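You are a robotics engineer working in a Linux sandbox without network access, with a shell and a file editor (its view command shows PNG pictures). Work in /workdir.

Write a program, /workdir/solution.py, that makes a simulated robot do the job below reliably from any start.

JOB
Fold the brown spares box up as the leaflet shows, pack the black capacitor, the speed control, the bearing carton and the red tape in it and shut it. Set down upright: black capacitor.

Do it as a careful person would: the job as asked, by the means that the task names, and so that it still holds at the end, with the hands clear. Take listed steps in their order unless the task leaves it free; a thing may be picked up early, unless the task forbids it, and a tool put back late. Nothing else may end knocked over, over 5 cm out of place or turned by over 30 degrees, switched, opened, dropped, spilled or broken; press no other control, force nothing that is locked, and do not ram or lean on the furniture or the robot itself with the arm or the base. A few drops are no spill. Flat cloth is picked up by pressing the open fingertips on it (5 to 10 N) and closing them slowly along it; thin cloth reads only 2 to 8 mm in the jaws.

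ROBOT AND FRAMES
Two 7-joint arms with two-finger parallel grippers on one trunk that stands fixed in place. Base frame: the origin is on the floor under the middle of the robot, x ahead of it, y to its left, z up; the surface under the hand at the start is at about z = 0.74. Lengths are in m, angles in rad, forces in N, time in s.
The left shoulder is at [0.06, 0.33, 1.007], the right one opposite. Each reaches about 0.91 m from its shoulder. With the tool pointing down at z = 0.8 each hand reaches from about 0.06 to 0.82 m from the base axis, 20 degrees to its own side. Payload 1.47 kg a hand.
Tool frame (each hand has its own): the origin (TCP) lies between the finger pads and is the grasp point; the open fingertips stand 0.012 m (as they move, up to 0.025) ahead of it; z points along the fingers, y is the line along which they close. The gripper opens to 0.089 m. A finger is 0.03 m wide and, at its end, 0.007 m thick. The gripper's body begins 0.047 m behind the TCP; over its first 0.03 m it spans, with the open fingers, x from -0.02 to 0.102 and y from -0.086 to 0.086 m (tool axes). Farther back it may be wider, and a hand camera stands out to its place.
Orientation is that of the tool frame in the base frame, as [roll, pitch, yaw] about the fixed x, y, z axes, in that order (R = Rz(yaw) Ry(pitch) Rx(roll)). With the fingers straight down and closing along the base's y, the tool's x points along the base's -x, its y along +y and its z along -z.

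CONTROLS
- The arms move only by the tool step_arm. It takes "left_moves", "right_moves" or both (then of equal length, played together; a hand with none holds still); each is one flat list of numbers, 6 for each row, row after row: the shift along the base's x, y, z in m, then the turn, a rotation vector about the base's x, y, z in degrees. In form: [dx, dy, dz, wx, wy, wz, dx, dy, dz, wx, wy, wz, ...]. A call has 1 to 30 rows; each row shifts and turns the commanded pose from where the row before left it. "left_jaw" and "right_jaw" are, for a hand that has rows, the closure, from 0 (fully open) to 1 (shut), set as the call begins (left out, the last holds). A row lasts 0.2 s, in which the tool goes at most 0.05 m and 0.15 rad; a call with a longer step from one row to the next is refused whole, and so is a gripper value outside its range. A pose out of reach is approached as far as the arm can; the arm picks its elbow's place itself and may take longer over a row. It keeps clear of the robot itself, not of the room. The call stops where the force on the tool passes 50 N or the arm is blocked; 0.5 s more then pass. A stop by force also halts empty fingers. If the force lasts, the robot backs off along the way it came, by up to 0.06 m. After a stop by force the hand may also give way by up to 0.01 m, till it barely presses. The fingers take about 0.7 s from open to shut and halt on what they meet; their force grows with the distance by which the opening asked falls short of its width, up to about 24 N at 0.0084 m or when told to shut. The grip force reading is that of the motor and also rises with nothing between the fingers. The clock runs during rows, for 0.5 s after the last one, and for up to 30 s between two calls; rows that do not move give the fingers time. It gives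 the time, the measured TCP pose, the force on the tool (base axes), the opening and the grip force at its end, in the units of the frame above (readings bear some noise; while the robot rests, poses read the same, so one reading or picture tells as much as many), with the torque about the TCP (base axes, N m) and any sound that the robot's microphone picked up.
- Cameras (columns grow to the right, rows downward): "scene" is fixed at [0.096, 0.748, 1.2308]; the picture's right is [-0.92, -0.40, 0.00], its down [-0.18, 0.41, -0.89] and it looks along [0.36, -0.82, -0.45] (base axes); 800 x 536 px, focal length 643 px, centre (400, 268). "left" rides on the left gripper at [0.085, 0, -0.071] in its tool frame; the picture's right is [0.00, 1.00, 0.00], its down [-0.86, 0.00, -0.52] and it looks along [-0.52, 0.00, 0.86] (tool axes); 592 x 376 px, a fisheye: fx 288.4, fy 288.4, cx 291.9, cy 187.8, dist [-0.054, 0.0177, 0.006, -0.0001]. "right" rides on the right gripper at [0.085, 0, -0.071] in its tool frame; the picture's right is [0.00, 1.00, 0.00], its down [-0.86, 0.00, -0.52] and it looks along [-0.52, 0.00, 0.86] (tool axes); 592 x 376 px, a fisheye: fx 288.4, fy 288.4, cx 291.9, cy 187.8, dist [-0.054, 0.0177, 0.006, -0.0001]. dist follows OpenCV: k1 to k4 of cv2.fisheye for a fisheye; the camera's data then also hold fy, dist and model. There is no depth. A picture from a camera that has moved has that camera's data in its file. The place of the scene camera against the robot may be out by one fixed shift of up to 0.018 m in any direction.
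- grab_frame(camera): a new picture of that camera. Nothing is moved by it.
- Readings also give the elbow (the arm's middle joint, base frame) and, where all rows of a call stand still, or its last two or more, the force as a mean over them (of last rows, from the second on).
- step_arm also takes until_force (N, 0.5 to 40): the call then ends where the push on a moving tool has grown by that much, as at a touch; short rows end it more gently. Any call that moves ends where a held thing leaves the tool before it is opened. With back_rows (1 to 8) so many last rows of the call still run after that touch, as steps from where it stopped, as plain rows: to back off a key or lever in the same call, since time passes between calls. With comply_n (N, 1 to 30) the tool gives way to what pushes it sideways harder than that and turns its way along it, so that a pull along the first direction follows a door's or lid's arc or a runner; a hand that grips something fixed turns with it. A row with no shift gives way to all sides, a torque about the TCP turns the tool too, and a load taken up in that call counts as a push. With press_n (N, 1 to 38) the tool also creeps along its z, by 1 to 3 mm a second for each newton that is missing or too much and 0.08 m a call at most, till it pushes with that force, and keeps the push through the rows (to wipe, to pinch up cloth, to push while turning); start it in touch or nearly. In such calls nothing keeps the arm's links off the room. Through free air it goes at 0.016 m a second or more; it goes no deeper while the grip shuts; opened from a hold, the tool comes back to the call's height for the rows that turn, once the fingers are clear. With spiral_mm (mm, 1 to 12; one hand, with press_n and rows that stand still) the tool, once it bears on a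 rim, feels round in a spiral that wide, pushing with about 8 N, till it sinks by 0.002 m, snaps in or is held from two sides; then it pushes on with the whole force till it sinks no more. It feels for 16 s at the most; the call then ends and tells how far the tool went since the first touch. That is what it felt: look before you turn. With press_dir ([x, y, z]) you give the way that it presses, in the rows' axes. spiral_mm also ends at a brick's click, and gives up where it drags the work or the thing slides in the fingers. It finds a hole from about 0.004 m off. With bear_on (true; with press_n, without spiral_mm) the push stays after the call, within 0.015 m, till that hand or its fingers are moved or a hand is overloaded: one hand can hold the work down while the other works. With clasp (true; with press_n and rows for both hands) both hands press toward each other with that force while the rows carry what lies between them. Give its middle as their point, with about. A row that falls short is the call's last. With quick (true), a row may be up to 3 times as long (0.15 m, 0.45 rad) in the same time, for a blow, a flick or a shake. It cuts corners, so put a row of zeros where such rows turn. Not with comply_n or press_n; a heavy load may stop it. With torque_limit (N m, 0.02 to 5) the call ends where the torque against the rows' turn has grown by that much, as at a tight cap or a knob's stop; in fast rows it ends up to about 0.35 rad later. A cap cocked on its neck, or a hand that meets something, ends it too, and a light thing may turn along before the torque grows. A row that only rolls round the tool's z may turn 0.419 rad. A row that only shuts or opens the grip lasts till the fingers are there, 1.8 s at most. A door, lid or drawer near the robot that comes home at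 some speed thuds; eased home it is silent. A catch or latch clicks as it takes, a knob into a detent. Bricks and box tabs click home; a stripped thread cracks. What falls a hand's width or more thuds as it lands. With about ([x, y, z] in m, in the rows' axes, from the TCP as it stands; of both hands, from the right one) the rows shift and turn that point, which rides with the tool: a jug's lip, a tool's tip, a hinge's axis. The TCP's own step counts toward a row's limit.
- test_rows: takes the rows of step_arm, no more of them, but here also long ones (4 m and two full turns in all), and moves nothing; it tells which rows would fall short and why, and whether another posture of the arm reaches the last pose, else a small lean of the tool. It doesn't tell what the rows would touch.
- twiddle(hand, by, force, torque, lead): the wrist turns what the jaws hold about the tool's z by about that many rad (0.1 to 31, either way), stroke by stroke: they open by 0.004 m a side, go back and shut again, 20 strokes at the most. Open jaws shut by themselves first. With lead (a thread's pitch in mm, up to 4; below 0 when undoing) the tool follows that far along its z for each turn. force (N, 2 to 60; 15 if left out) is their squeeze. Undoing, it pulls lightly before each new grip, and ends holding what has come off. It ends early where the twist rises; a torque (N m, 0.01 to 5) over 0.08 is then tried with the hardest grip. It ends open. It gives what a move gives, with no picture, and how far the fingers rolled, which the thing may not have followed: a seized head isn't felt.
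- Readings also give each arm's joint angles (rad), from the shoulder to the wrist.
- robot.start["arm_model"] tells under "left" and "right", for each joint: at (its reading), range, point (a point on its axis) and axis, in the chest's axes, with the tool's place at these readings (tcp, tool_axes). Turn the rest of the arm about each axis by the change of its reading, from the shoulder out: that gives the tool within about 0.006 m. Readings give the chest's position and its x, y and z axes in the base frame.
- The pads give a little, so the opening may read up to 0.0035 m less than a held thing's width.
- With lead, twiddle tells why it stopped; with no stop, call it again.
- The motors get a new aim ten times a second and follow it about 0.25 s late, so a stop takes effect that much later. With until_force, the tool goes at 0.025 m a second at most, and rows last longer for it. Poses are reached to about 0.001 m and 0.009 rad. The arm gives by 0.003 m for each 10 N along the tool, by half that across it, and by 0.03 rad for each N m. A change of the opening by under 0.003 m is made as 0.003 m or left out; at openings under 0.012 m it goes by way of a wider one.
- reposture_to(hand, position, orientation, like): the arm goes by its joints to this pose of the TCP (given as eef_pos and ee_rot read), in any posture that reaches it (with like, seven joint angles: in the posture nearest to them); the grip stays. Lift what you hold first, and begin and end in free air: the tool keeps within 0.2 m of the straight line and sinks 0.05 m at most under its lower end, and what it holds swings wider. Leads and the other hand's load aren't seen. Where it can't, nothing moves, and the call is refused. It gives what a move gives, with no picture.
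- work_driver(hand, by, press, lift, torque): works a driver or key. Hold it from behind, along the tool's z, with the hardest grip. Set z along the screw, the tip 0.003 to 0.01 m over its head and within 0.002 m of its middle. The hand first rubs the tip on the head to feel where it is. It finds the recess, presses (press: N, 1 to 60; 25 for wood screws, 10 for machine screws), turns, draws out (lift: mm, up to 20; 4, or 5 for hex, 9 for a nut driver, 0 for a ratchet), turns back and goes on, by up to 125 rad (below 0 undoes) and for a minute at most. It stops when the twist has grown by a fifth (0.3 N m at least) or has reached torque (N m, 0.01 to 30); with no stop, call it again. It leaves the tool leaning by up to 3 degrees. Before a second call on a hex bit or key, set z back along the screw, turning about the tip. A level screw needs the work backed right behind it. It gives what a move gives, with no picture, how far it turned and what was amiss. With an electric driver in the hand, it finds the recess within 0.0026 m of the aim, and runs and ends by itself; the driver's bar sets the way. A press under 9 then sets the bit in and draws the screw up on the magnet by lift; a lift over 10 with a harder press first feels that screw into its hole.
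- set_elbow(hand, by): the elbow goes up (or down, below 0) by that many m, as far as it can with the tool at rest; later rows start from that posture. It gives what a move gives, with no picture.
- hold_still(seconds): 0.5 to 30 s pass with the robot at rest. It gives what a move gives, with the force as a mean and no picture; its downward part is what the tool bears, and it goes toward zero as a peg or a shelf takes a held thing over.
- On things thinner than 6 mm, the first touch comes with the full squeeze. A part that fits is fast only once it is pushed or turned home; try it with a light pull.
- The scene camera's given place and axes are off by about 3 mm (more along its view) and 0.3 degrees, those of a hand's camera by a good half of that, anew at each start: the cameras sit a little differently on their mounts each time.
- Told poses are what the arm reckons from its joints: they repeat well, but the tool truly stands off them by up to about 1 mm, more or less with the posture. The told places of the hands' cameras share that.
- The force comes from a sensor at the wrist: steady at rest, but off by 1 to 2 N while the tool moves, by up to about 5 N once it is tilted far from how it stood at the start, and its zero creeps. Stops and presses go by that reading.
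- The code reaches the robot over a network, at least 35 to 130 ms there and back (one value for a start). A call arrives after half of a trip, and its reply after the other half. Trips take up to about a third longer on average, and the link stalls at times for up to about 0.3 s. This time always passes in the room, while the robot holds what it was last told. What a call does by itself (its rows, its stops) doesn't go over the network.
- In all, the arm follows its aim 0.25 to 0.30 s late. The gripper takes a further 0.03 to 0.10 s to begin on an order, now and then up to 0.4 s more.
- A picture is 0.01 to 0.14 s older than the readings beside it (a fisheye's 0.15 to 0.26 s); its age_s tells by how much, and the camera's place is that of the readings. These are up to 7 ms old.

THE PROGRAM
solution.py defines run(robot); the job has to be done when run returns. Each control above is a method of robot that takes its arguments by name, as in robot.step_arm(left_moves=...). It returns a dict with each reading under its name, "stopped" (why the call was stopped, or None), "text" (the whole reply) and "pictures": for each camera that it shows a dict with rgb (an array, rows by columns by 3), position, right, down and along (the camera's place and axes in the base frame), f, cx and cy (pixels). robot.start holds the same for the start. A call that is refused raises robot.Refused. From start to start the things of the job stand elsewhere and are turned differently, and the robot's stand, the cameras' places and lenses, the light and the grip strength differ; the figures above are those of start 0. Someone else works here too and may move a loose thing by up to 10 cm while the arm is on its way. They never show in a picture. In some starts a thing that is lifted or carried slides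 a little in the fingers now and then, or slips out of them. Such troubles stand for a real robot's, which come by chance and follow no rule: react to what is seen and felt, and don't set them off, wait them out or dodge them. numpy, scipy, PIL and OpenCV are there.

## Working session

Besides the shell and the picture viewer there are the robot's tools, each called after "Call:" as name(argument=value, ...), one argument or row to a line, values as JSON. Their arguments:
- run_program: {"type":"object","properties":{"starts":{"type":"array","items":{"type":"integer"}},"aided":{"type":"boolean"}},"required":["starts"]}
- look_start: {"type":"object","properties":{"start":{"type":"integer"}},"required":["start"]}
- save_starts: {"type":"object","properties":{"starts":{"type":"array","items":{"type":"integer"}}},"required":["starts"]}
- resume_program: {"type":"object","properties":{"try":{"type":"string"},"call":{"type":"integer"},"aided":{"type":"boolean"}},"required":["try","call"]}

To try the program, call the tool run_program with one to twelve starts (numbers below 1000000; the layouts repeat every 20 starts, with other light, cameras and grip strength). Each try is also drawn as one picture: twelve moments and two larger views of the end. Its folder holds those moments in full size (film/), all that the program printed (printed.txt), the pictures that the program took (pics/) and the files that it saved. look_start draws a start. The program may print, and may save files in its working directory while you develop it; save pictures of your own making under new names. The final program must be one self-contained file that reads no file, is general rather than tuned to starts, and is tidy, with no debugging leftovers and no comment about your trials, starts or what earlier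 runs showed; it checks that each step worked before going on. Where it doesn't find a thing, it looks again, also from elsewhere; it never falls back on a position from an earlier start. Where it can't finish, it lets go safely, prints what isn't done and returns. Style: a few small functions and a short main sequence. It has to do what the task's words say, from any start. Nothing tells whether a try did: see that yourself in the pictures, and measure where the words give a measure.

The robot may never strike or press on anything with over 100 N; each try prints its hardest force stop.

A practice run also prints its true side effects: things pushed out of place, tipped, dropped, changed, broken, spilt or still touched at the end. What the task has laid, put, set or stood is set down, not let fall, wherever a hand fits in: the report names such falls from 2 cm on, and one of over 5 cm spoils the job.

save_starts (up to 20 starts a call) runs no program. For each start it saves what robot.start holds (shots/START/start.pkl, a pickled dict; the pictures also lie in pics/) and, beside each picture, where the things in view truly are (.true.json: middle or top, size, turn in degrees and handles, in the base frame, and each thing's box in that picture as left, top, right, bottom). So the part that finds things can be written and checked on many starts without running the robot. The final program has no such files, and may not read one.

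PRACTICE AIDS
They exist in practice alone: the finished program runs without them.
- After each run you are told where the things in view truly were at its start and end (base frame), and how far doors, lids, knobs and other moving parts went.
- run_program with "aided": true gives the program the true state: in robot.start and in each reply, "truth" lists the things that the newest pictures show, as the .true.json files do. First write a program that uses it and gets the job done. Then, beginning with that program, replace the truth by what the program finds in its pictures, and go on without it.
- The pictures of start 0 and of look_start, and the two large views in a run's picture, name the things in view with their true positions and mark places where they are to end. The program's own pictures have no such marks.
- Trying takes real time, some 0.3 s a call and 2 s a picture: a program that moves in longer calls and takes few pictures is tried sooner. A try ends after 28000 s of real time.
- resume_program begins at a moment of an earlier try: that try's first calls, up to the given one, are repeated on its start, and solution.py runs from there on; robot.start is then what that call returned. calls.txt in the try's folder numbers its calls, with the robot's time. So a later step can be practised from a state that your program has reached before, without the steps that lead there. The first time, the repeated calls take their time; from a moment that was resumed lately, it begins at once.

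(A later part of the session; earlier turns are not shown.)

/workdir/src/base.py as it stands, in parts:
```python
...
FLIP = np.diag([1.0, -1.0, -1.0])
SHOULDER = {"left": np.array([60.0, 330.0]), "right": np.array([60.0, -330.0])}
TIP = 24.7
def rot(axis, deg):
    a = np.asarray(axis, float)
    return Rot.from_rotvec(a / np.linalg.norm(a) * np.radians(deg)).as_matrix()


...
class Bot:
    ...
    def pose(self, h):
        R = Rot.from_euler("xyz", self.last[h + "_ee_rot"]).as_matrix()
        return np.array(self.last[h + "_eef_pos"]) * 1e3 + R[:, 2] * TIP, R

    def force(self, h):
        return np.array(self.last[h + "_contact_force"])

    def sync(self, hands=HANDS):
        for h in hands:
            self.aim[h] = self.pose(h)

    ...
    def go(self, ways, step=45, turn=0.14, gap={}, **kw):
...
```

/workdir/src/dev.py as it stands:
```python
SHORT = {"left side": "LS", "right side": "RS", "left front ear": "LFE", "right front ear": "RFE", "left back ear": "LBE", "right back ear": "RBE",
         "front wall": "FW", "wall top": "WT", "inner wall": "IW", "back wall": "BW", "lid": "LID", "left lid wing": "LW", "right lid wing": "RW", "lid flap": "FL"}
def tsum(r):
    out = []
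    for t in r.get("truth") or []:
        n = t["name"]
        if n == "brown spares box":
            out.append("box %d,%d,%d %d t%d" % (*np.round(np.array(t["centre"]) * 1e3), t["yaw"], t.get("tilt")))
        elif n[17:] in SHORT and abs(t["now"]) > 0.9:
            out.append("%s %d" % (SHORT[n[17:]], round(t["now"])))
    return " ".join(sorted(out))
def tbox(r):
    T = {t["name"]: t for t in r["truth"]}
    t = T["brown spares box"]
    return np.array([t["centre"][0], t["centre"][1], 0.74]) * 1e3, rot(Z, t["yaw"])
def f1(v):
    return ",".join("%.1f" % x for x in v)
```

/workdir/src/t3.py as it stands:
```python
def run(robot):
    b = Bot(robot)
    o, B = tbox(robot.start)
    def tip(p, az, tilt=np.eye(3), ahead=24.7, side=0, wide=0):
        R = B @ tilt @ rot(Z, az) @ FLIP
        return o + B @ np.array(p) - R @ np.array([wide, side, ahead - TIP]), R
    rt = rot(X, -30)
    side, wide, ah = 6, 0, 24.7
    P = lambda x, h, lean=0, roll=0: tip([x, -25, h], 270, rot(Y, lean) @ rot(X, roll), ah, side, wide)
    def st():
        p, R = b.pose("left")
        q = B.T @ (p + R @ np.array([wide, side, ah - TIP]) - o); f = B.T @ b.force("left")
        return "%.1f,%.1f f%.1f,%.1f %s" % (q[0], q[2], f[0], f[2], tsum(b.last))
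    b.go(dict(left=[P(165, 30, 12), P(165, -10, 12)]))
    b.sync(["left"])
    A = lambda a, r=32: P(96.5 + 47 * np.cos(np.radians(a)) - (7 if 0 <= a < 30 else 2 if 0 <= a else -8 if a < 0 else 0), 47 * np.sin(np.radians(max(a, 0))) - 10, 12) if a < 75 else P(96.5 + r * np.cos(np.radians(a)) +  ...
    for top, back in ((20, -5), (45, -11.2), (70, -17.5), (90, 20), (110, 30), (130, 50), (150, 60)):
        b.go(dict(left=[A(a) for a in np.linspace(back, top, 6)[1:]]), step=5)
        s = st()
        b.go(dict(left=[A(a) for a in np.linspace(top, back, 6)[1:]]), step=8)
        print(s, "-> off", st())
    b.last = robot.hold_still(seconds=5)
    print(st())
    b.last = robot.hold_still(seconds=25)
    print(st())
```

Call:
resume_program(
  try="016_start3",
  call=12,
  aided=true,
)

```text
start 3: the program ran to its end; ended at 107 s after 17 calls; force stops 0; side effects: spares box is still touched; picture: runs/017_start3/film.png
truly, at the start (base frame, m): brown spares box middle [0.589, 0.152, 0.741], turned 166.0 degrees; black capacitor middle [0.624, -0.295, 0.768], turned -155.0 degrees; brown spares box inside top [0.588, 0.15, 0.743], turned 166.0 degrees; speed control middle [0.58, -0.422, 0.77], turned -166.0 degrees; bearing carton middle [0.659, -0.394, 0.764], turned -152.0 degrees; red tape middle [0.546, -0.326, 0.761], turned -160.0 degrees; brown spares box right back ear middle [0.446, 0.079, 0.741], turned to 0.0 degrees (shut 90.0, open 0.0); brown spares box right side middle [0.472, 0.182, 0.741], turned to 0.0 degrees (shut 90.0, open 0.0); brown spares box back wall middle [0.563, 0.049, 0.741], turned to -0.0 degrees (shut 90.0, open 0.0); brown spares box right lid wing middle [0.43, -0.024, 0.741], turned to 0.0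 degrees (shut 90.0, open 0.0); brown spares box right front ear middle [0.498, 0.286, 0.741], turned to -0.0 degrees (shut 90.0, open 0.0); brown spares box lid middle [0.538, -0.048, 0.741], turned to 0.0 degrees (shut 90.0, open 0.0); brown spares box front wall middle [0.615, 0.254, 0.741], turned to -0.0 degrees (shut 90.0, open 0.0); brown spares box wall top middle [0.622, 0.281, 0.741], turned to -0.0 degrees (shut 90.0, open 0.0); brown spares box left back ear middle [0.68, 0.02, 0.741], turned to 0.0 degrees (shut 90.0, open 0.0); brown spares box left side middle [0.706, 0.122, 0.741], turned to 0.0 degrees (shut 90.0, open 0.0)
truly, at the end (base frame, m): brown spares box middle [0.492, 0.162, 0.741], turned 173.0 degrees; black capacitor middle [0.624, -0.295, 0.768], turned -155.0 degrees; brown spares box inside top [0.492, 0.16, 0.743], turned 173.0 degrees; speed control middle [0.58, -0.422, 0.77], turned -166.0 degrees; bearing carton middle [0.659, -0.394, 0.764], turned -152.0 degrees; red tape middle [0.546, -0.326, 0.761], turned -160.0 degrees; brown spares box back wall middle [0.479, 0.057, 0.741], turned to 0.1 degrees (shut 90.0, open 0.0); brown spares box right side middle [0.372, 0.176, 0.742], turned to 0.6 degrees (shut 90.0, open 0.0); brown spares box right front ear middle [0.385, 0.283, 0.742], turned to 0.8 degrees (shut 90.0, open 0.0); brown spares box right back ear middle [0.36, 0.072, 0.742], turned to 1.1 degrees (shut 90.0, open 0.0); brown spares box left back ear middle [0.599, 0.043, 0.742], turned to 1.2 degrees (shut 90.0, open 0.0); brown spares box left side middle [0.612, 0.148, 0.742], turned to 0.2 degrees (shut 90.0, open 0.0); brown spares box lid middle [0.467, -0.043, 0.742], turned to -0.1 degrees (shut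 90.0, open 0.0); brown spares box front wall middle [0.504, 0.267, 0.742], turned to 0.1 degrees (shut 90.0, open 0.0); brown spares box wall top middle [0.508, 0.294, 0.742], turned to 0.0 degrees (shut 90.0, open 0.0); brown spares box right lid wing middle [0.357, -0.033, 0.742], turned to 0.0 degrees (shut 90.0, open 0.0)
truly, parts that move: brown spares box right back ear turns from 90 (shut) to 0 (open) degrees: 0 at the start, 0 to 1.2 on the way, 1.1 at the end; brown spares box right side turns from 90 (shut) to 0 (open) degrees: 0 at the start, 0 to 14.7 on the way, 0.6 at the end; brown spares box back wall turns from 90 (shut) to 0 (open) degrees: -0 at the start, -0 to 0.1 on the way, 0.1 at the end; brown spares box right lid wing turns from 90 (shut) to 0 (open) degrees: 0 at the start, 0 to 0 on the way, 0 at the end; brown spares box right front ear turns from 90 (shut) to 0 (open) degrees: -0 at the start, -0 to 0.9 on the way, 0.8 at the end; brown spares box lid turns from 90 (shut) to 0 (open) degrees: 0 at the start, -0.1 to 0 on the way, -0.1 at the end; brown spares box front wall turns from 90 (shut) to 0 (open) degrees: -0 at the start, -0 to 0.1 on the way, 0.1 at the end; brown spares box wall top turns from 90 (shut) to 0 (open) degrees: -0 at the start, -0 to -0 on the way, 0 at the end
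140.7,1.5 f8.7,-2.7 RS 15 box 493,162,741 173 t0 -> off 151.1,-10.0 f-0.2,0.0 box 493,162,741 173 t0
127.2,23.3 f-0.3,-0.2 RS 6 box 494,162,741 173 t0 -> off 149.8,-10.0 f-0.3,-0.4 LBE 1 RBE 1 box 492,162,741 173 t0
109.6,34.3 f-0.1,0.2 LBE 1 RBE 1 RS 7 box 494,162,741 173 t0 -> off 148.8,-9.8 f-0.3,0.1 LBE 1 RBE 1 box 492,162,741 173 t0
97.2,33.6 f-0.2,0.2 LBE 1 RBE 1 box 492,162,741 173 t0 -> off 133.0,6.6 f-0.7,-0.1 LBE 1 RBE 1 box 492,162,741 173 t0
86.6,32.6 f-0.4,0.0 LBE 1 RBE 1 box 492,162,741 173 t0 -> off 135.3,13.7 f-0.2,-0.1 LBE 1 RBE 1 box 492,162,741 173 t0
76.2,26.7 f-0.4,-0.1 LBE 1 RBE 1 box 492,162,741 173 t0 -> off 124.1,26.6 f-0.1,-0.2 LBE 1 RBE 1 box 492,162,741 173 t0
69.2,19.0 f-0.3,-0.2 LBE 1 RBE 1 box 492,162,741 173 t0 -> off 118.0,31.4 f-0.2,0.2 LBE 1 RBE 1 box 492,162,741 173 t0
118.0,31.3 f-0.2,0.3 LBE 1 RBE 1 box 492,162,741 173 t0
118.0,31.3 f-0.3,0.3 LBE 1 RBE 1 box 492,162,741 173 t0
```

```bash
cd /workdir; python3 - <<'EOF'
s=open('src/t3.py').read()
a=s.index('    b.go(dict(left=[P(165, 30'); e=s.index('    b.last = robot.hold_still(seconds=5)')
s=s[:a]+'''    b.go(dict(left=[P(165, 30, 28), P(150, -15, 28)]))
    b.sync(["left"])
    path = [(139, -15), (132, -2), (123, 8), (112, 16), (100, 24), (90, 30), (78, 29), (68, 23), (62, 15)]
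    for n in range(2, 10):
        b.go(dict(left=[P(*p, 28) for p in path[max(0, n - 4):n]]), step=5)
        s = st()
        b.go(dict(left=[P(*p, 28) for p in path[max(0, n - 3):n][::-1]] + [P(145, path[max(0, n - 3)][1], 28)]), step=8)
        print(s, "-> off", st())
'''+s[e:]
open('src/t3.py','w').write(s)
EOF
cat src/base.py src/dev.py src/t3.py > solution.py
```

```text
(no output)
```

Call:
resume_program(
  try="016_start3",
  call=12,
  aided=true,
)

```text
start 3: the program ran to its end; ended at 112 s after 19 calls; force stops 0; side effects: spares box is still touched; picture: runs/018_start3/film.png
truly, at the start (base frame, m): brown spares box middle [0.589, 0.152, 0.741], turned 166.0 degrees; black capacitor middle [0.624, -0.295, 0.768], turned -155.0 degrees; brown spares box inside top [0.588, 0.15, 0.743], turned 166.0 degrees; speed control middle [0.58, -0.422, 0.77], turned -166.0 degrees; bearing carton middle [0.659, -0.394, 0.764], turned -152.0 degrees; red tape middle [0.546, -0.326, 0.761], turned -160.0 degrees; brown spares box right back ear middle [0.446, 0.079, 0.741], turned to 0.0 degrees (shut 90.0, open 0.0); brown spares box right side middle [0.472, 0.182, 0.741], turned to 0.0 degrees (shut 90.0, open 0.0); brown spares box back wall middle [0.563, 0.049, 0.741], turned to -0.0 degrees (shut 90.0, open 0.0); brown spares box right lid wing middle [0.43, -0.024, 0.741], turned to 0.0 degrees (shut 90.0, open 0.0); brown spares box right front ear middle [0.498, 0.286, 0.741], turned to -0.0 degrees (shut 90.0, open 0.0); brown spares box lid middle [0.538, -0.048, 0.741], turned to 0.0 degrees (shut 90.0, open 0.0); brown spares box front wall middle [0.615, 0.254, 0.741], turned to -0.0 degrees (shut 90.0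, open 0.0); brown spares box wall top middle [0.622, 0.281, 0.741], turned to -0.0 degrees (shut 90.0, open 0.0); brown spares box left back ear middle [0.68, 0.02, 0.741], turned to 0.0 degrees (shut 90.0, open 0.0); brown spares box left side middle [0.706, 0.122, 0.741], turned to 0.0 degrees (shut 90.0, open 0.0)
truly, at the end (base frame, m): brown spares box middle [0.494, 0.16, 0.741], turned 173.0 degrees; black capacitor middle [0.624, -0.295, 0.768], turned -155.0 degrees; brown spares box inside top [0.494, 0.159, 0.743], turned 173.0 degrees; speed control middle [0.58, -0.422, 0.77], turned -166.0 degrees; bearing carton middle [0.659, -0.394, 0.764], turned -152.0 degrees; red tape middle [0.546, -0.326, 0.761], turned -160.0 degrees; brown spares box back wall middle [0.482, 0.055, 0.741], turned to 0.1 degrees (shut 90.0, open 0.0); brown spares box right side middle [0.39, 0.173, 0.764], turned to 70.0 degrees (shut 90.0, open 0.0); brown spares box right front ear middle [0.403, 0.28, 0.764], turned to 0.0 degrees (shut 90.0, open 0.0); brown spares box right back ear middle [0.378, 0.068, 0.764], turned to -0.0 degrees (shut 90.0, open 0.0); brown spares box left back ear middle [0.601, 0.042, 0.742], turned to 0.1 degrees (shut 90.0, open 0.0); brown spares box left side middle [0.614, 0.146, 0.742], turned to 0.1 degrees (shut 90.0, open 0.0); brown spares box lid middle [0.47, -0.044, 0.742], turned to -0.1 degrees (shut 90.0, open 0.0); brown spares box front wall middle [0.507, 0.265, 0.742], turned to -0.0 degrees (shut 90.0, open 0.0); brown spares box right lid wing middle [0.36, -0.034, 0.742], turned to 0.0 degrees (shut 90.0, open 0.0); brown spares box wall top middle [0.51, 0.293, 0.742], turned to -0.0 degrees (shut 90.0, open 0.0)
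truly, parts that move: brown spares box right back ear turns from 90 (shut) to 0 (open) degrees: 0 at the start, 0 to 0 on the way, -0 at the end; brown spares box right side turns from 90 (shut) to 0 (open) degrees: 0 at the start, 0 to 132.1 on the way, 70 at the end; brown spares box back wall turns from 90 (shut) to 0 (open) degrees: -0 at the start, -0 to 0.1 on the way, 0.1 at the end; brown spares box right lid wing turns from 90 (shut) to 0 (open) degrees: 0 at the start, 0 to 0 on the way, 0 at the end; brown spares box right front ear turns from 90 (shut) to 0 (open) degrees: -0 at the start, -0 to -0 on the way, 0 at the end; brown spares box lid turns from 90 (shut) to 0 (open) degrees: 0 at the start, -0.1 to 0 on the way, -0.1 at the end; brown spares box front wall turns from 90 (shut) to 0 (open) degrees: -0 at the start, -0 to -0 on the way, -0 at the end; brown spares box wall top turns from 90 (shut) to 0 (open) degrees: -0 at the start, -0 to -0 on the way, -0 at the end
136.8,-3.8 f8.7,-2.5 RS 14 box 491,162,741 174 t0 -> off 144.9,-14.9 f-0.4,0.0 RS 1 box 491,162,741 174 t0
128.6,7.1 f10.4,-0.1 RS 28 box 495,159,741 173 t0 -> off 144.5,-15.0 f-0.2,0.0 RS 10 box 495,160,741 173 t0
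115.3,16.1 f6.1,0.2 RS 50 box 495,160,741 173 t0 -> off 144.8,-2.1 f-0.2,0.0 RS 22 box 495,160,741 173 t0
102.6,22.9 f4.9,-1.3 RS 68 box 495,160,741 173 t0 -> off 144.9,8.1 f-0.1,-0.3 RS 32 box 495,160,741 173 t0
91.8,28.4 f3.8,-2.6 RS 87 box 495,160,741 173 t0 -> off 145.0,15.4 f0.0,0.2 RS 42 box 495,160,741 173 t0
79.8,28.7 f3.9,-1.0 RS 105 box 495,160,741 173 t0 -> off 145.7,24.3 f-0.4,-0.1 RS 52 box 495,160,741 173 t0
69.3,24.9 f4.3,2.5 RS 126 box 495,160,741 173 t0 -> off 145.1,30.6 f-0.3,0.0 RS 63 box 495,160,741 173 t0
66.2,22.5 f13.6,18.1 RS 132 box 495,160,741 173 t0 -> off 144.8,29.8 f-0.2,0.2 RS 70 box 495,160,741 173 t0
144.7,29.7 f-0.2,0.1 RS 70 box 495,160,741 173 t0
144.7,29.7 f-0.2,0.0 RS 70 box 494,160,741 173 t0
```

```bash
cd /workdir
cat > src/t3.py <<'EOF'
def run(robot):
    b = Bot(robot)
    o, B = tbox(robot.start)
    def tip(p, az, tilt=np.eye(3), ahead=24.7, side=0, wide=0):
        R = B @ tilt @ rot(Z, az) @ FLIP
        return o + B @ np.array(p) - R @ np.array([wide, side, ahead - TIP]), R
    rt = rot(X, -35)
    b.go(dict(right=tip([-15, 5, 80], 90, rt, 12.7), left=tip([160, 0, 80], 270)), gap={"left": 0})
    b.go(dict(right=[tip([-15, 5, 16], 90, rt, 12.7), tip([-15, 5, 6], 90, rt, 12.7), tip([-2, 10, -13], 90, rt, 12.7)]), step=[40, 3, 3])
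    print(b.force("right"))
    for name, gap, az, side, wide, seq in [
        ("pad", 30, 270, -15, 0, [(137, -.5, 7, 0), (127, 3, 10, 0), (127, 10, 10, 0), (127, 15, 10, 0), (127, 20, 10, 0), (127, 25, 10, 0)]),
        ("side", 0, 0, 0, -15, [(136, -1.5, 0, 0), (129, 2, 3, 0), (129, 9, 3, 0), (129, 14, 3, 0), (129, 19, 0, 0), (129, 24, -4, 0)]),
        ("outer", 0, 270, 6, 0, [(137, -1.5, 0, 0), (130, 2, 5, 0), (130, 9, 7, 0), (130, 14, 7, 0), (130, 19, 7, 0), (130, 24, 7, 0)]),
        ]:
        ah = 24.7 if gap == 0 else 25.2
        P = lambda x, h, lean=0, roll=0: tip([x, 0, h], az, rot(Y, lean) @ rot(X, roll), ah, side, wide)
        def st():
            p, R = b.pose("left")
            q = B.T @ (p + R @ np.array([wide, side, ah - TIP]) - o); f = B.T @ b.force("left")
            a = [t["now"] for t in b.last["truth"] if t["name"].endswith("right side")]
            return "(%.1f,%.1f f%.1f,%.1f l%.0f a%s)" % (q[0], q[2], f[0], f[2], -np.degrees((B.T @ R)[0, 2]), a[0])
        b.go(dict(left=P(155, 30, seq[0][2])), gap={"left": gap})
        b.go(dict(left=P(152, 8, seq[0][2])))
        b.sync(["left"])
        b.go(dict(left=P(149, *seq[0][1:])), step=3)
        out = []
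        for s in seq:
            b.go(dict(left=P(*s)), step=4)
            out.append(st())
        b.go(dict(left=P(160, 25)), step=10)
        print(name, *out, tsum(b.last))
EOF
cat src/base.py src/dev.py src/t3.py > solution.py
```

```text
(no output)
```

Call:
run_program(
  starts=[3],
  aided=true,
)

```text
start 3: the program crashed; ended at 18 s after 8 calls; force stops 1, the hardest at 50 N; side effects: spares box is still touched; picture: runs/019_start3/film.png
truly, at the start (base frame, m): brown spares box middle [0.589, 0.152, 0.741], turned 166.0 degrees; black capacitor middle [0.624, -0.295, 0.768], turned -155.0 degrees; brown spares box inside top [0.588, 0.15, 0.743], turned 166.0 degrees; speed control middle [0.58, -0.422, 0.77], turned -166.0 degrees; bearing carton middle [0.659, -0.394, 0.764], turned -152.0 degrees; red tape middle [0.546, -0.326, 0.761], turned -160.0 degrees; brown spares box right back ear middle [0.446, 0.079, 0.741], turned to 0.0 degrees (shut 90.0, open 0.0); brown spares box right side middle [0.472, 0.182, 0.741], turned to 0.0 degrees (shut 90.0, open 0.0); brown spares box back wall middle [0.563, 0.049, 0.741], turned to -0.0 degrees (shut 90.0, open 0.0); brown spares box right lid wing middle [0.43, -0.024, 0.741], turned to 0.0 degrees (shut 90.0, open 0.0); brown spares box right front ear middle [0.498, 0.286, 0.741], turned to -0.0 degrees (shut 90.0, open 0.0); brown spares box lid middle [0.538, -0.048, 0.741], turned to 0.0 degrees (shut 90.0, open 0.0); brown spares box front wall middle [0.615, 0.254, 0.741], turned to -0.0 degrees (shut 90.0, open 0.0); brown spares box wall top middle [0.622, 0.281, 0.741], turned to -0.0 degrees (shut 90.0, open 0.0); brown spares box left back ear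 middle [0.68, 0.02, 0.741], turned to 0.0 degrees (shut 90.0, open 0.0); brown spares box left side middle [0.706, 0.122, 0.741], turned to 0.0 degrees (shut 90.0, open 0.0)
truly, at the end (base frame, m): brown spares box middle [0.596, 0.149, 0.741], turned 165.0 degrees; black capacitor middle [0.624, -0.295, 0.768], turned -155.0 degrees; brown spares box inside top [0.596, 0.148, 0.743], turned 165.0 degrees; speed control middle [0.58, -0.422, 0.77], turned -166.0 degrees; bearing carton middle [0.659, -0.394, 0.764], turned -152.0 degrees; red tape middle [0.546, -0.326, 0.761], turned -160.0 degrees; brown spares box right side middle [0.48, 0.18, 0.742], turned to 0.5 degrees (shut 90.0, open 0.0); brown spares box back wall middle [0.569, 0.047, 0.741], turned to 0.0 degrees (shut 90.0, open 0.0); brown spares box right back ear middle [0.453, 0.079, 0.742], turned to 0.3 degrees (shut 90.0, open 0.0); brown spares box right front ear middle [0.508, 0.284, 0.742], turned to 0.0 degrees (shut 90.0, open 0.0); brown spares box left side middle [0.713, 0.118, 0.742], turned to 0.2 degrees (shut 90.0, open 0.0); brown spares box front wall middle [0.624, 0.252, 0.742], turned to 0.3 degrees (shut 90.0, open 0.0); brown spares box wall top middle [0.631, 0.278, 0.742], turned to -0.0 degrees (shut 90.0, open 0.0); brown spares box left back ear middle [0.686, 0.017, 0.742], turned to 0.4 degrees (shut 90.0, open 0.0); brown spares box left front ear middle [0.741, 0.222, 0.742], turned to 0.0 degrees (shut 90.0, open 0.0); brown spares box inner wall middle [0.638, 0.304, 0.742], turned to -0.0 degrees (shut 90.0, open 0.0)
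truly, parts that move: brown spares box right back ear turns from 90 (shut) to 0 (open) degrees: 0 at the start, 0 to 0.3 on the way, 0.3 at the end; brown spares box right side turns from 90 (shut) to 0 (open) degrees: 0 at the start, 0 to 0.5 on the way, 0.5 at the end; brown spares box back wall turns from 90 (shut) to 0 (open) degrees: -0 at the start, -0 to 0.1 on the way, 0 at the end; brown spares box right lid wing turns from 90 (shut) to 0 (open) degrees: 0 at the start, 0 to 0 on the way, 0 at the end; brown spares box right front ear turns from 90 (shut) to 0 (open) degrees: -0 at the start, -0 to -0 on the way, 0 at the end; brown spares box lid turns from 90 (shut) to 0 (open) degrees: 0 at the start, 0 to 0 on the way, 0 at the end; brown spares box front wall turns from 90 (shut) to 0 (open) degrees: -0 at the start, -0 to 0.3 on the way, 0.3 at the end; brown spares box wall top turns from 90 (shut) to 0 (open) degrees: -0 at the start, -0 to -0 on the way, -0 at the end
[ 4.3  3.  24. ]
  ! stopped in row 3 (right hand): the force on the tool passed its limit at 50 N (the readings are from after the stop); the commanded pose is now the measured one
Traceback (most recent call last):
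  File "solution.py", line 140, in run
    b.go(dict(left=P(*s)), step=4)
    ~~~~^^^^^^^^^^^^^^^^^^^^^^^^^^
  File "solution.py", line 88, in go
    if "until_force" not in kw: raise RuntimeError("stopped")
                                ^^^^^^^^^^^^^^^^^^^^^^^^^^^^^
RuntimeError: stopped
```

```bash
cd /workdir
cat > src/frame.py <<'EOF'


TABLE = 740.0
CARD = 2.6


def unit(v):
    v = np.asarray(v, float)
    return v / np.linalg.norm(v)


def reach_of(gap):
    """How far the fingertips stand ahead of the tool's origin at this opening."""
    return np.interp(gap, [0, 21.6, 44.8, 66.7, 78, 88.8], [24.7, 25.4, 23.8, 19.7, 16.6, 12.7])


def polar(deg):
    return np.array([np.cos(np.radians(deg)), np.sin(np.radians(deg))])


class Frame:
    """Axes on the box's floor: v across it toward the robot, u toward the lid, z up."""

    def __init__(self, x, y, lid_heading):
        self.o = np.array([x, y, TABLE])
        self.heading = lid_heading
        u = np.r_[polar(lid_heading), 0]
        self.B = np.c_[np.cross(u, Z) * -np.sign(u[1]), u, Z]

    def at(self, p):
        return self.o + np.asarray(p, float) @ self.B.T

    def of(self, p):
        return (np.asarray(p) - self.o) @ self.B

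    def tool(self, p, cam, lean=(0, 0), gap=0, face=(0, 0, 0)):
        """Fingertips at p, the wrist leaning by so many degrees toward v and u, the camera toward cam.
        With face, p is meant for the point that lies so far from their middle along the closing line."""
        z = -self.B @ unit([*np.tan(np.radians(lean)), 1])
        x = self.B @ np.r_[cam, 0]
        x = unit(x - Z * (x @ z) / z[2])
        y = np.cross(z, x)
        side = np.linalg.norm(face) * np.sign(y @ self.B @ face)
        return self.at(p) - y * side - z * (reach_of(gap) - TIP), np.c_[x, y, z]


def hold_down(b, hand, pose, newtons):
    """From just above the card, press the fingertips on it, straight down."""
    b.sync([hand])
    zero = b.force(hand)
    p, R = pose
    back = unit(np.r_[SHOULDER[hand] - p[:2], 0])
    give = lambda n: n * (0.25 * back - 0.55 * Z)
    b.go({hand: [(p, R), (p + give(newtons), R)]}, step=[8, 4])
    for _ in range(3):
        f = b.force(hand) - zero
        if abs(f[2] - newtons) < 0.2 * newtons and np.hypot(*f[:2]) < 0.15 * newtons:
            break
        b.go({hand: (b.aim[hand][0] + give(newtons - f[2]) + 0.5 * np.r_[f[:2], 0], R)}, step=4)
    print(" hold", _, b.force(hand) - zero)
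EOF
cat >> src/dev.py <<'EOF'
def tframe(r):
    T = {t["name"][17:]: t for t in r["truth"] if t["name"].startswith("brown spares box")}
    pts = [((0, 0), T[""]["centre"])]
    for n, q in (("left side", (-96.5, 0)), ("right side", (96.5, 0)), ("front wall", (0, -81.5)), ("back wall", (0, 81.5))):
        if n in T: pts.append((q, T[n]["pivot"]))
    a = np.array([complex(*p[0]) for p in pts]); c = np.array([complex(*p[1][:2]) for p in pts]) * 1e3
    w = ((c - c.mean()) * np.conj(a - a.mean())).sum() + 3000 * np.exp(1j * np.radians(T[""]["yaw"]))
    w /= abs(w)
    o = c.mean() - w * a.mean()
    return Frame(o.real, o.imag, np.degrees(np.angle(w)) + 90)
def st(b, f, tag, *hands):
    print(tag, *["%s(%s|%s|g%.0f)" % (h[0], f1(f.of(b.pose(h)[0])), f1(b.force(h) @ f.B), b.last[h + "_opening"] * 1e3) for h in hands], tsum(b.last))
def snap(b, cam="scene"):
    r = b.r.grab_frame(camera=cam)
    b.last["truth"] = r.get("truth")
EOF
cat > src/t4.py <<'EOF'
V, U = np.array([1., 0]), np.array([0., 1])
def run(robot):
    b = Bot(robot)
    f = tframe(robot.start)
    edge = 378
    g = Frame(edge + 100, f.o[1], -90)
    b.go(dict(left=[f.tool([-170, 62, 60], -V, gap=89), f.tool([-170, 62, 10], -V, gap=89)]))
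    b.sync()
    b.go(dict(left=[f.tool([-168, 62, -.5], -V, gap=89), f.tool([-155, 62, -.5], -V, gap=89), g.tool([-190, 62, -.5], -V, gap=89), g.tool([-158, 62, -.5], -V, gap=89)]), step=6)
    st(b, g, "pushed", "left")
    f = tframe(b.last)
    P = lambda v, z, lean=35, u=0: f.tool([v, u, z], -U, (lean, 20), face=(-6, 0, 0))
    b.go(dict(left=[f.tool([-163, 62, 15], -V, gap=89), f.tool([-122, 0, 12], -V, (-10, 0), gap=89)], right=P(165, 60)), gap=dict(right=0))
    hold_down(b, "left", f.tool([-122, 0, 5], -V, (-10, 0), gap=89), 20)
    b.go(dict(right=[P(165, -18), P(126, -18)]), step=15)
    arc = lambda a, m: P(*(polar(a) * 240 + (-96.5, 0) + np.array([-17.5, -18]) * m))
    for a in (15, 30, 45, 55):
        b.go(dict(right=[arc(x, 1) for x in np.linspace(a - 10, a, 3)]), step=10)
        st(b, f, a, "right")
    snap(b)
    b.go(dict(right=[arc(x, 1) for x in np.linspace(55, 15, 5)]), step=15)
    b.go(dict(left=f.tool([-122, 0, 45], -V, (-10, 0), gap=89), right=arc(0, 1)), step=8)
    st(b, f, "down", "right")
    f = tframe(b.last)
    b.go(dict(left=[f.tool([-30, 0, 45], -V, gap=89), f.tool([-30, 0, 12], -V, gap=89)]))
    hold_down(b, "left", f.tool([-30, 0, 2.6], -V, gap=89), 20)
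    path = [(124, -8), (120, 5), (112, 16), (100, 24), (90, 30), (78, 29), (67, 23)]
    b.go(dict(right=[P(*p) for p in path]), step=5)
    st(b, f, "near", "right")
    b.go(dict(right=P(130, 70)))
    st(b, f, "off", "right")
    # wing
    f = tframe(b.last)
    b.go(dict(left=[f.tool([-30, 0, 80], -V, gap=89), f.tool([-45, 210, 80], -V, (-10, -15), gap=89), f.tool([-45, 210, 15], -V, (-10, 0), gap=89)], right=P(150, 70, u=210)))
    hold_down(b, "left", f.tool([-45, 210, 5], -V, (-10, 0), gap=89), 20)
    b.go(dict(right=[P(150, -18, u=210), P(117, -15, u=210)]), step=15)
    path = [(115, -6), (111, 5), (104, 14), (94, 21), (85, 26), (76, 25), (68, 19)]
    b.go(dict(right=[P(*p, u=210) for p in path]), step=5)
    st(b, f, "wing", "right")
    for p in ((63, 13, 15), (60, 9, 5), (60, 5, 5), (60, -2, 5)):
        b.go(dict(right=P(*p, u=210)), step=5)
        st(b, f, "wing", "right")
        b.go(dict(right=[P(*q, u=210) for q in path[::-1][:3] + [(115, 25)]]), step=10)
        st(b, f, "off", "right")
        b.go(dict(right=[P(*q, u=210) for q in path[-3:]]), step=10)
    b.go(dict(right=P(130, 70, u=210)))
    snap(b)
EOF
cat > mk.sh <<'EOF'
cd /workdir; cat src/base.py src/frame.py src/dev.py $(for a in "$@"; do echo src/$a.py; done) > solution.py; python3 -m py_compile solution.py
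EOF
sh mk.sh t4
```

```text
(no output)
```

Call:
run_program(
  starts=[3],
  aided=true,
)

```text
start 3: the program crashed; ended at 5 s after 1 calls; force stops 0; side effects: none; picture: runs/020_start3/film.png
truly, at the start (base frame, m): brown spares box middle [0.589, 0.152, 0.741], turned 166.0 degrees; black capacitor middle [0.624, -0.295, 0.768], turned -155.0 degrees; brown spares box inside top [0.588, 0.15, 0.743], turned 166.0 degrees; speed control middle [0.58, -0.422, 0.77], turned -166.0 degrees; bearing carton middle [0.659, -0.394, 0.764], turned -152.0 degrees; red tape middle [0.546, -0.326, 0.761], turned -160.0 degrees; brown spares box right back ear middle [0.446, 0.079, 0.741], turned to 0.0 degrees (shut 90.0, open 0.0); brown spares box right side middle [0.472, 0.182, 0.741], turned to 0.0 degrees (shut 90.0, open 0.0); brown spares box back wall middle [0.563, 0.049, 0.741], turned to -0.0 degrees (shut 90.0, open 0.0); brown spares box right lid wing middle [0.43, -0.024, 0.741], turned to 0.0 degrees (shut 90.0, open 0.0); brown spares box right front ear middle [0.498, 0.286, 0.741], turned to -0.0 degrees (shut 90.0, open 0.0); brown spares box lid middle [0.538, -0.048, 0.741], turned to 0.0 degrees (shut 90.0, open 0.0); brown spares box front wall middle [0.615, 0.254, 0.741], turned to -0.0 degrees (shut 90.0, open 0.0); brown spares box wall top middle [0.622, 0.281, 0.741], turned to -0.0 degrees (shut 90.0, open 0.0); brown spares box left back ear middle [0.68, 0.02, 0.741], turned to 0.0 degrees (shut 90.0, open 0.0); brown spares box left side middle [0.706, 0.122, 0.741], turned to 0.0 degrees (shut 90.0, open 0.0)
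truly, at the end (base frame, m): brown spares box middle [0.589, 0.152, 0.741], turned 166.0 degrees; black capacitor middle [0.624, -0.295, 0.768], turned -155.0 degrees; brown spares box inside top [0.588, 0.15, 0.743], turned 166.0 degrees; speed control middle [0.58, -0.422, 0.77], turned -166.0 degrees; bearing carton middle [0.659, -0.394, 0.764], turned -152.0 degrees; red tape middle [0.546, -0.326, 0.761], turned -160.0 degrees; brown spares box left back ear middle [0.68, 0.02, 0.741], turned to 0.0 degrees (shut 90.0, open 0.0); brown spares box left side middle [0.706, 0.122, 0.741], turned to 0.0 degrees (shut 90.0, open 0.0); box leaflet middle [0.877, 0.027, 0.873], turned -99.0 degrees; brown spares box left lid wing middle [0.645, -0.078, 0.741], turned to 0.0 degrees (shut 90.0, open 0.0); brown spares box back wall middle [0.563, 0.049, 0.741], turned to -0.0 degrees (shut 90.0, open 0.0); brown spares box left front ear middle [0.732, 0.227, 0.741], turned to -0.0 degrees (shut 90.0, open 0.0); brown spares box lid middle [0.538, -0.048, 0.741], turned to 0.0 degrees (shut 90.0, open 0.0); brown spares box front wall middle [0.615, 0.254, 0.741], turned to -0.0 degrees (shut 90.0, open 0.0); brown spares box wall top middle [0.622, 0.281, 0.741], turned to -0.0 degrees (shut 90.0, open 0.0); brown spares box inner wall middle [0.628, 0.307, 0.741], turned to 0.0 degrees (shut 90.0, open 0.0)
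truly, parts that move: brown spares box right back ear turns from 90 (shut) to 0 (open) degrees: 0 at the start, 0 to 0 on the way, 0 at the end; brown spares box right side turns from 90 (shut) to 0 (open) degrees: 0 at the start, 0 to 0 on the way, 0 at the end; brown spares box back wall turns from 90 (shut) to 0 (open) degrees: -0 at the start, -0 to -0 on the way, -0 at the end; brown spares box right lid wing turns from 90 (shut) to 0 (open) degrees: 0 at the start, 0 to 0 on the way, 0 at the end; brown spares box right front ear turns from 90 (shut) to 0 (open) degrees: -0 at the start, -0 to -0 on the way, -0 at the end; brown spares box lid turns from 90 (shut) to 0 (open) degrees: 0 at the start, 0 to 0 on the way, 0 at the end; brown spares box front wall turns from 90 (shut) to 0 (open) degrees: -0 at the start, -0 to -0 on the way, -0 at the end; brown spares box wall top turns from 90 (shut) to 0 (open) degrees: -0 at the start, -0 to -0 on the way, -0 at the end
  ! left hand out of reach, approached as far as the arm can: row 21 (row 21: the arm is stretched; short by 0.015 m and 0.105 rad)
Traceback (most recent call last):
  File "solution.py", line 193, in run
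    b.go(dict(left=[f.tool([-170, 62, 60], -V, gap=89), f.tool([-170, 62, 10], -V, gap=89)]))
    ~~~~^^^^^^^^^^^^^^^^^^^^^^^^^^^^^^^^^^^^^^^^^^^^^^^^^^^^^^^^^^^^^^^^^^^^^^^^^^^^^^^^^^^^^
  File "solution.py", line 93, in go
    raise RuntimeError("short")
RuntimeError: short
```

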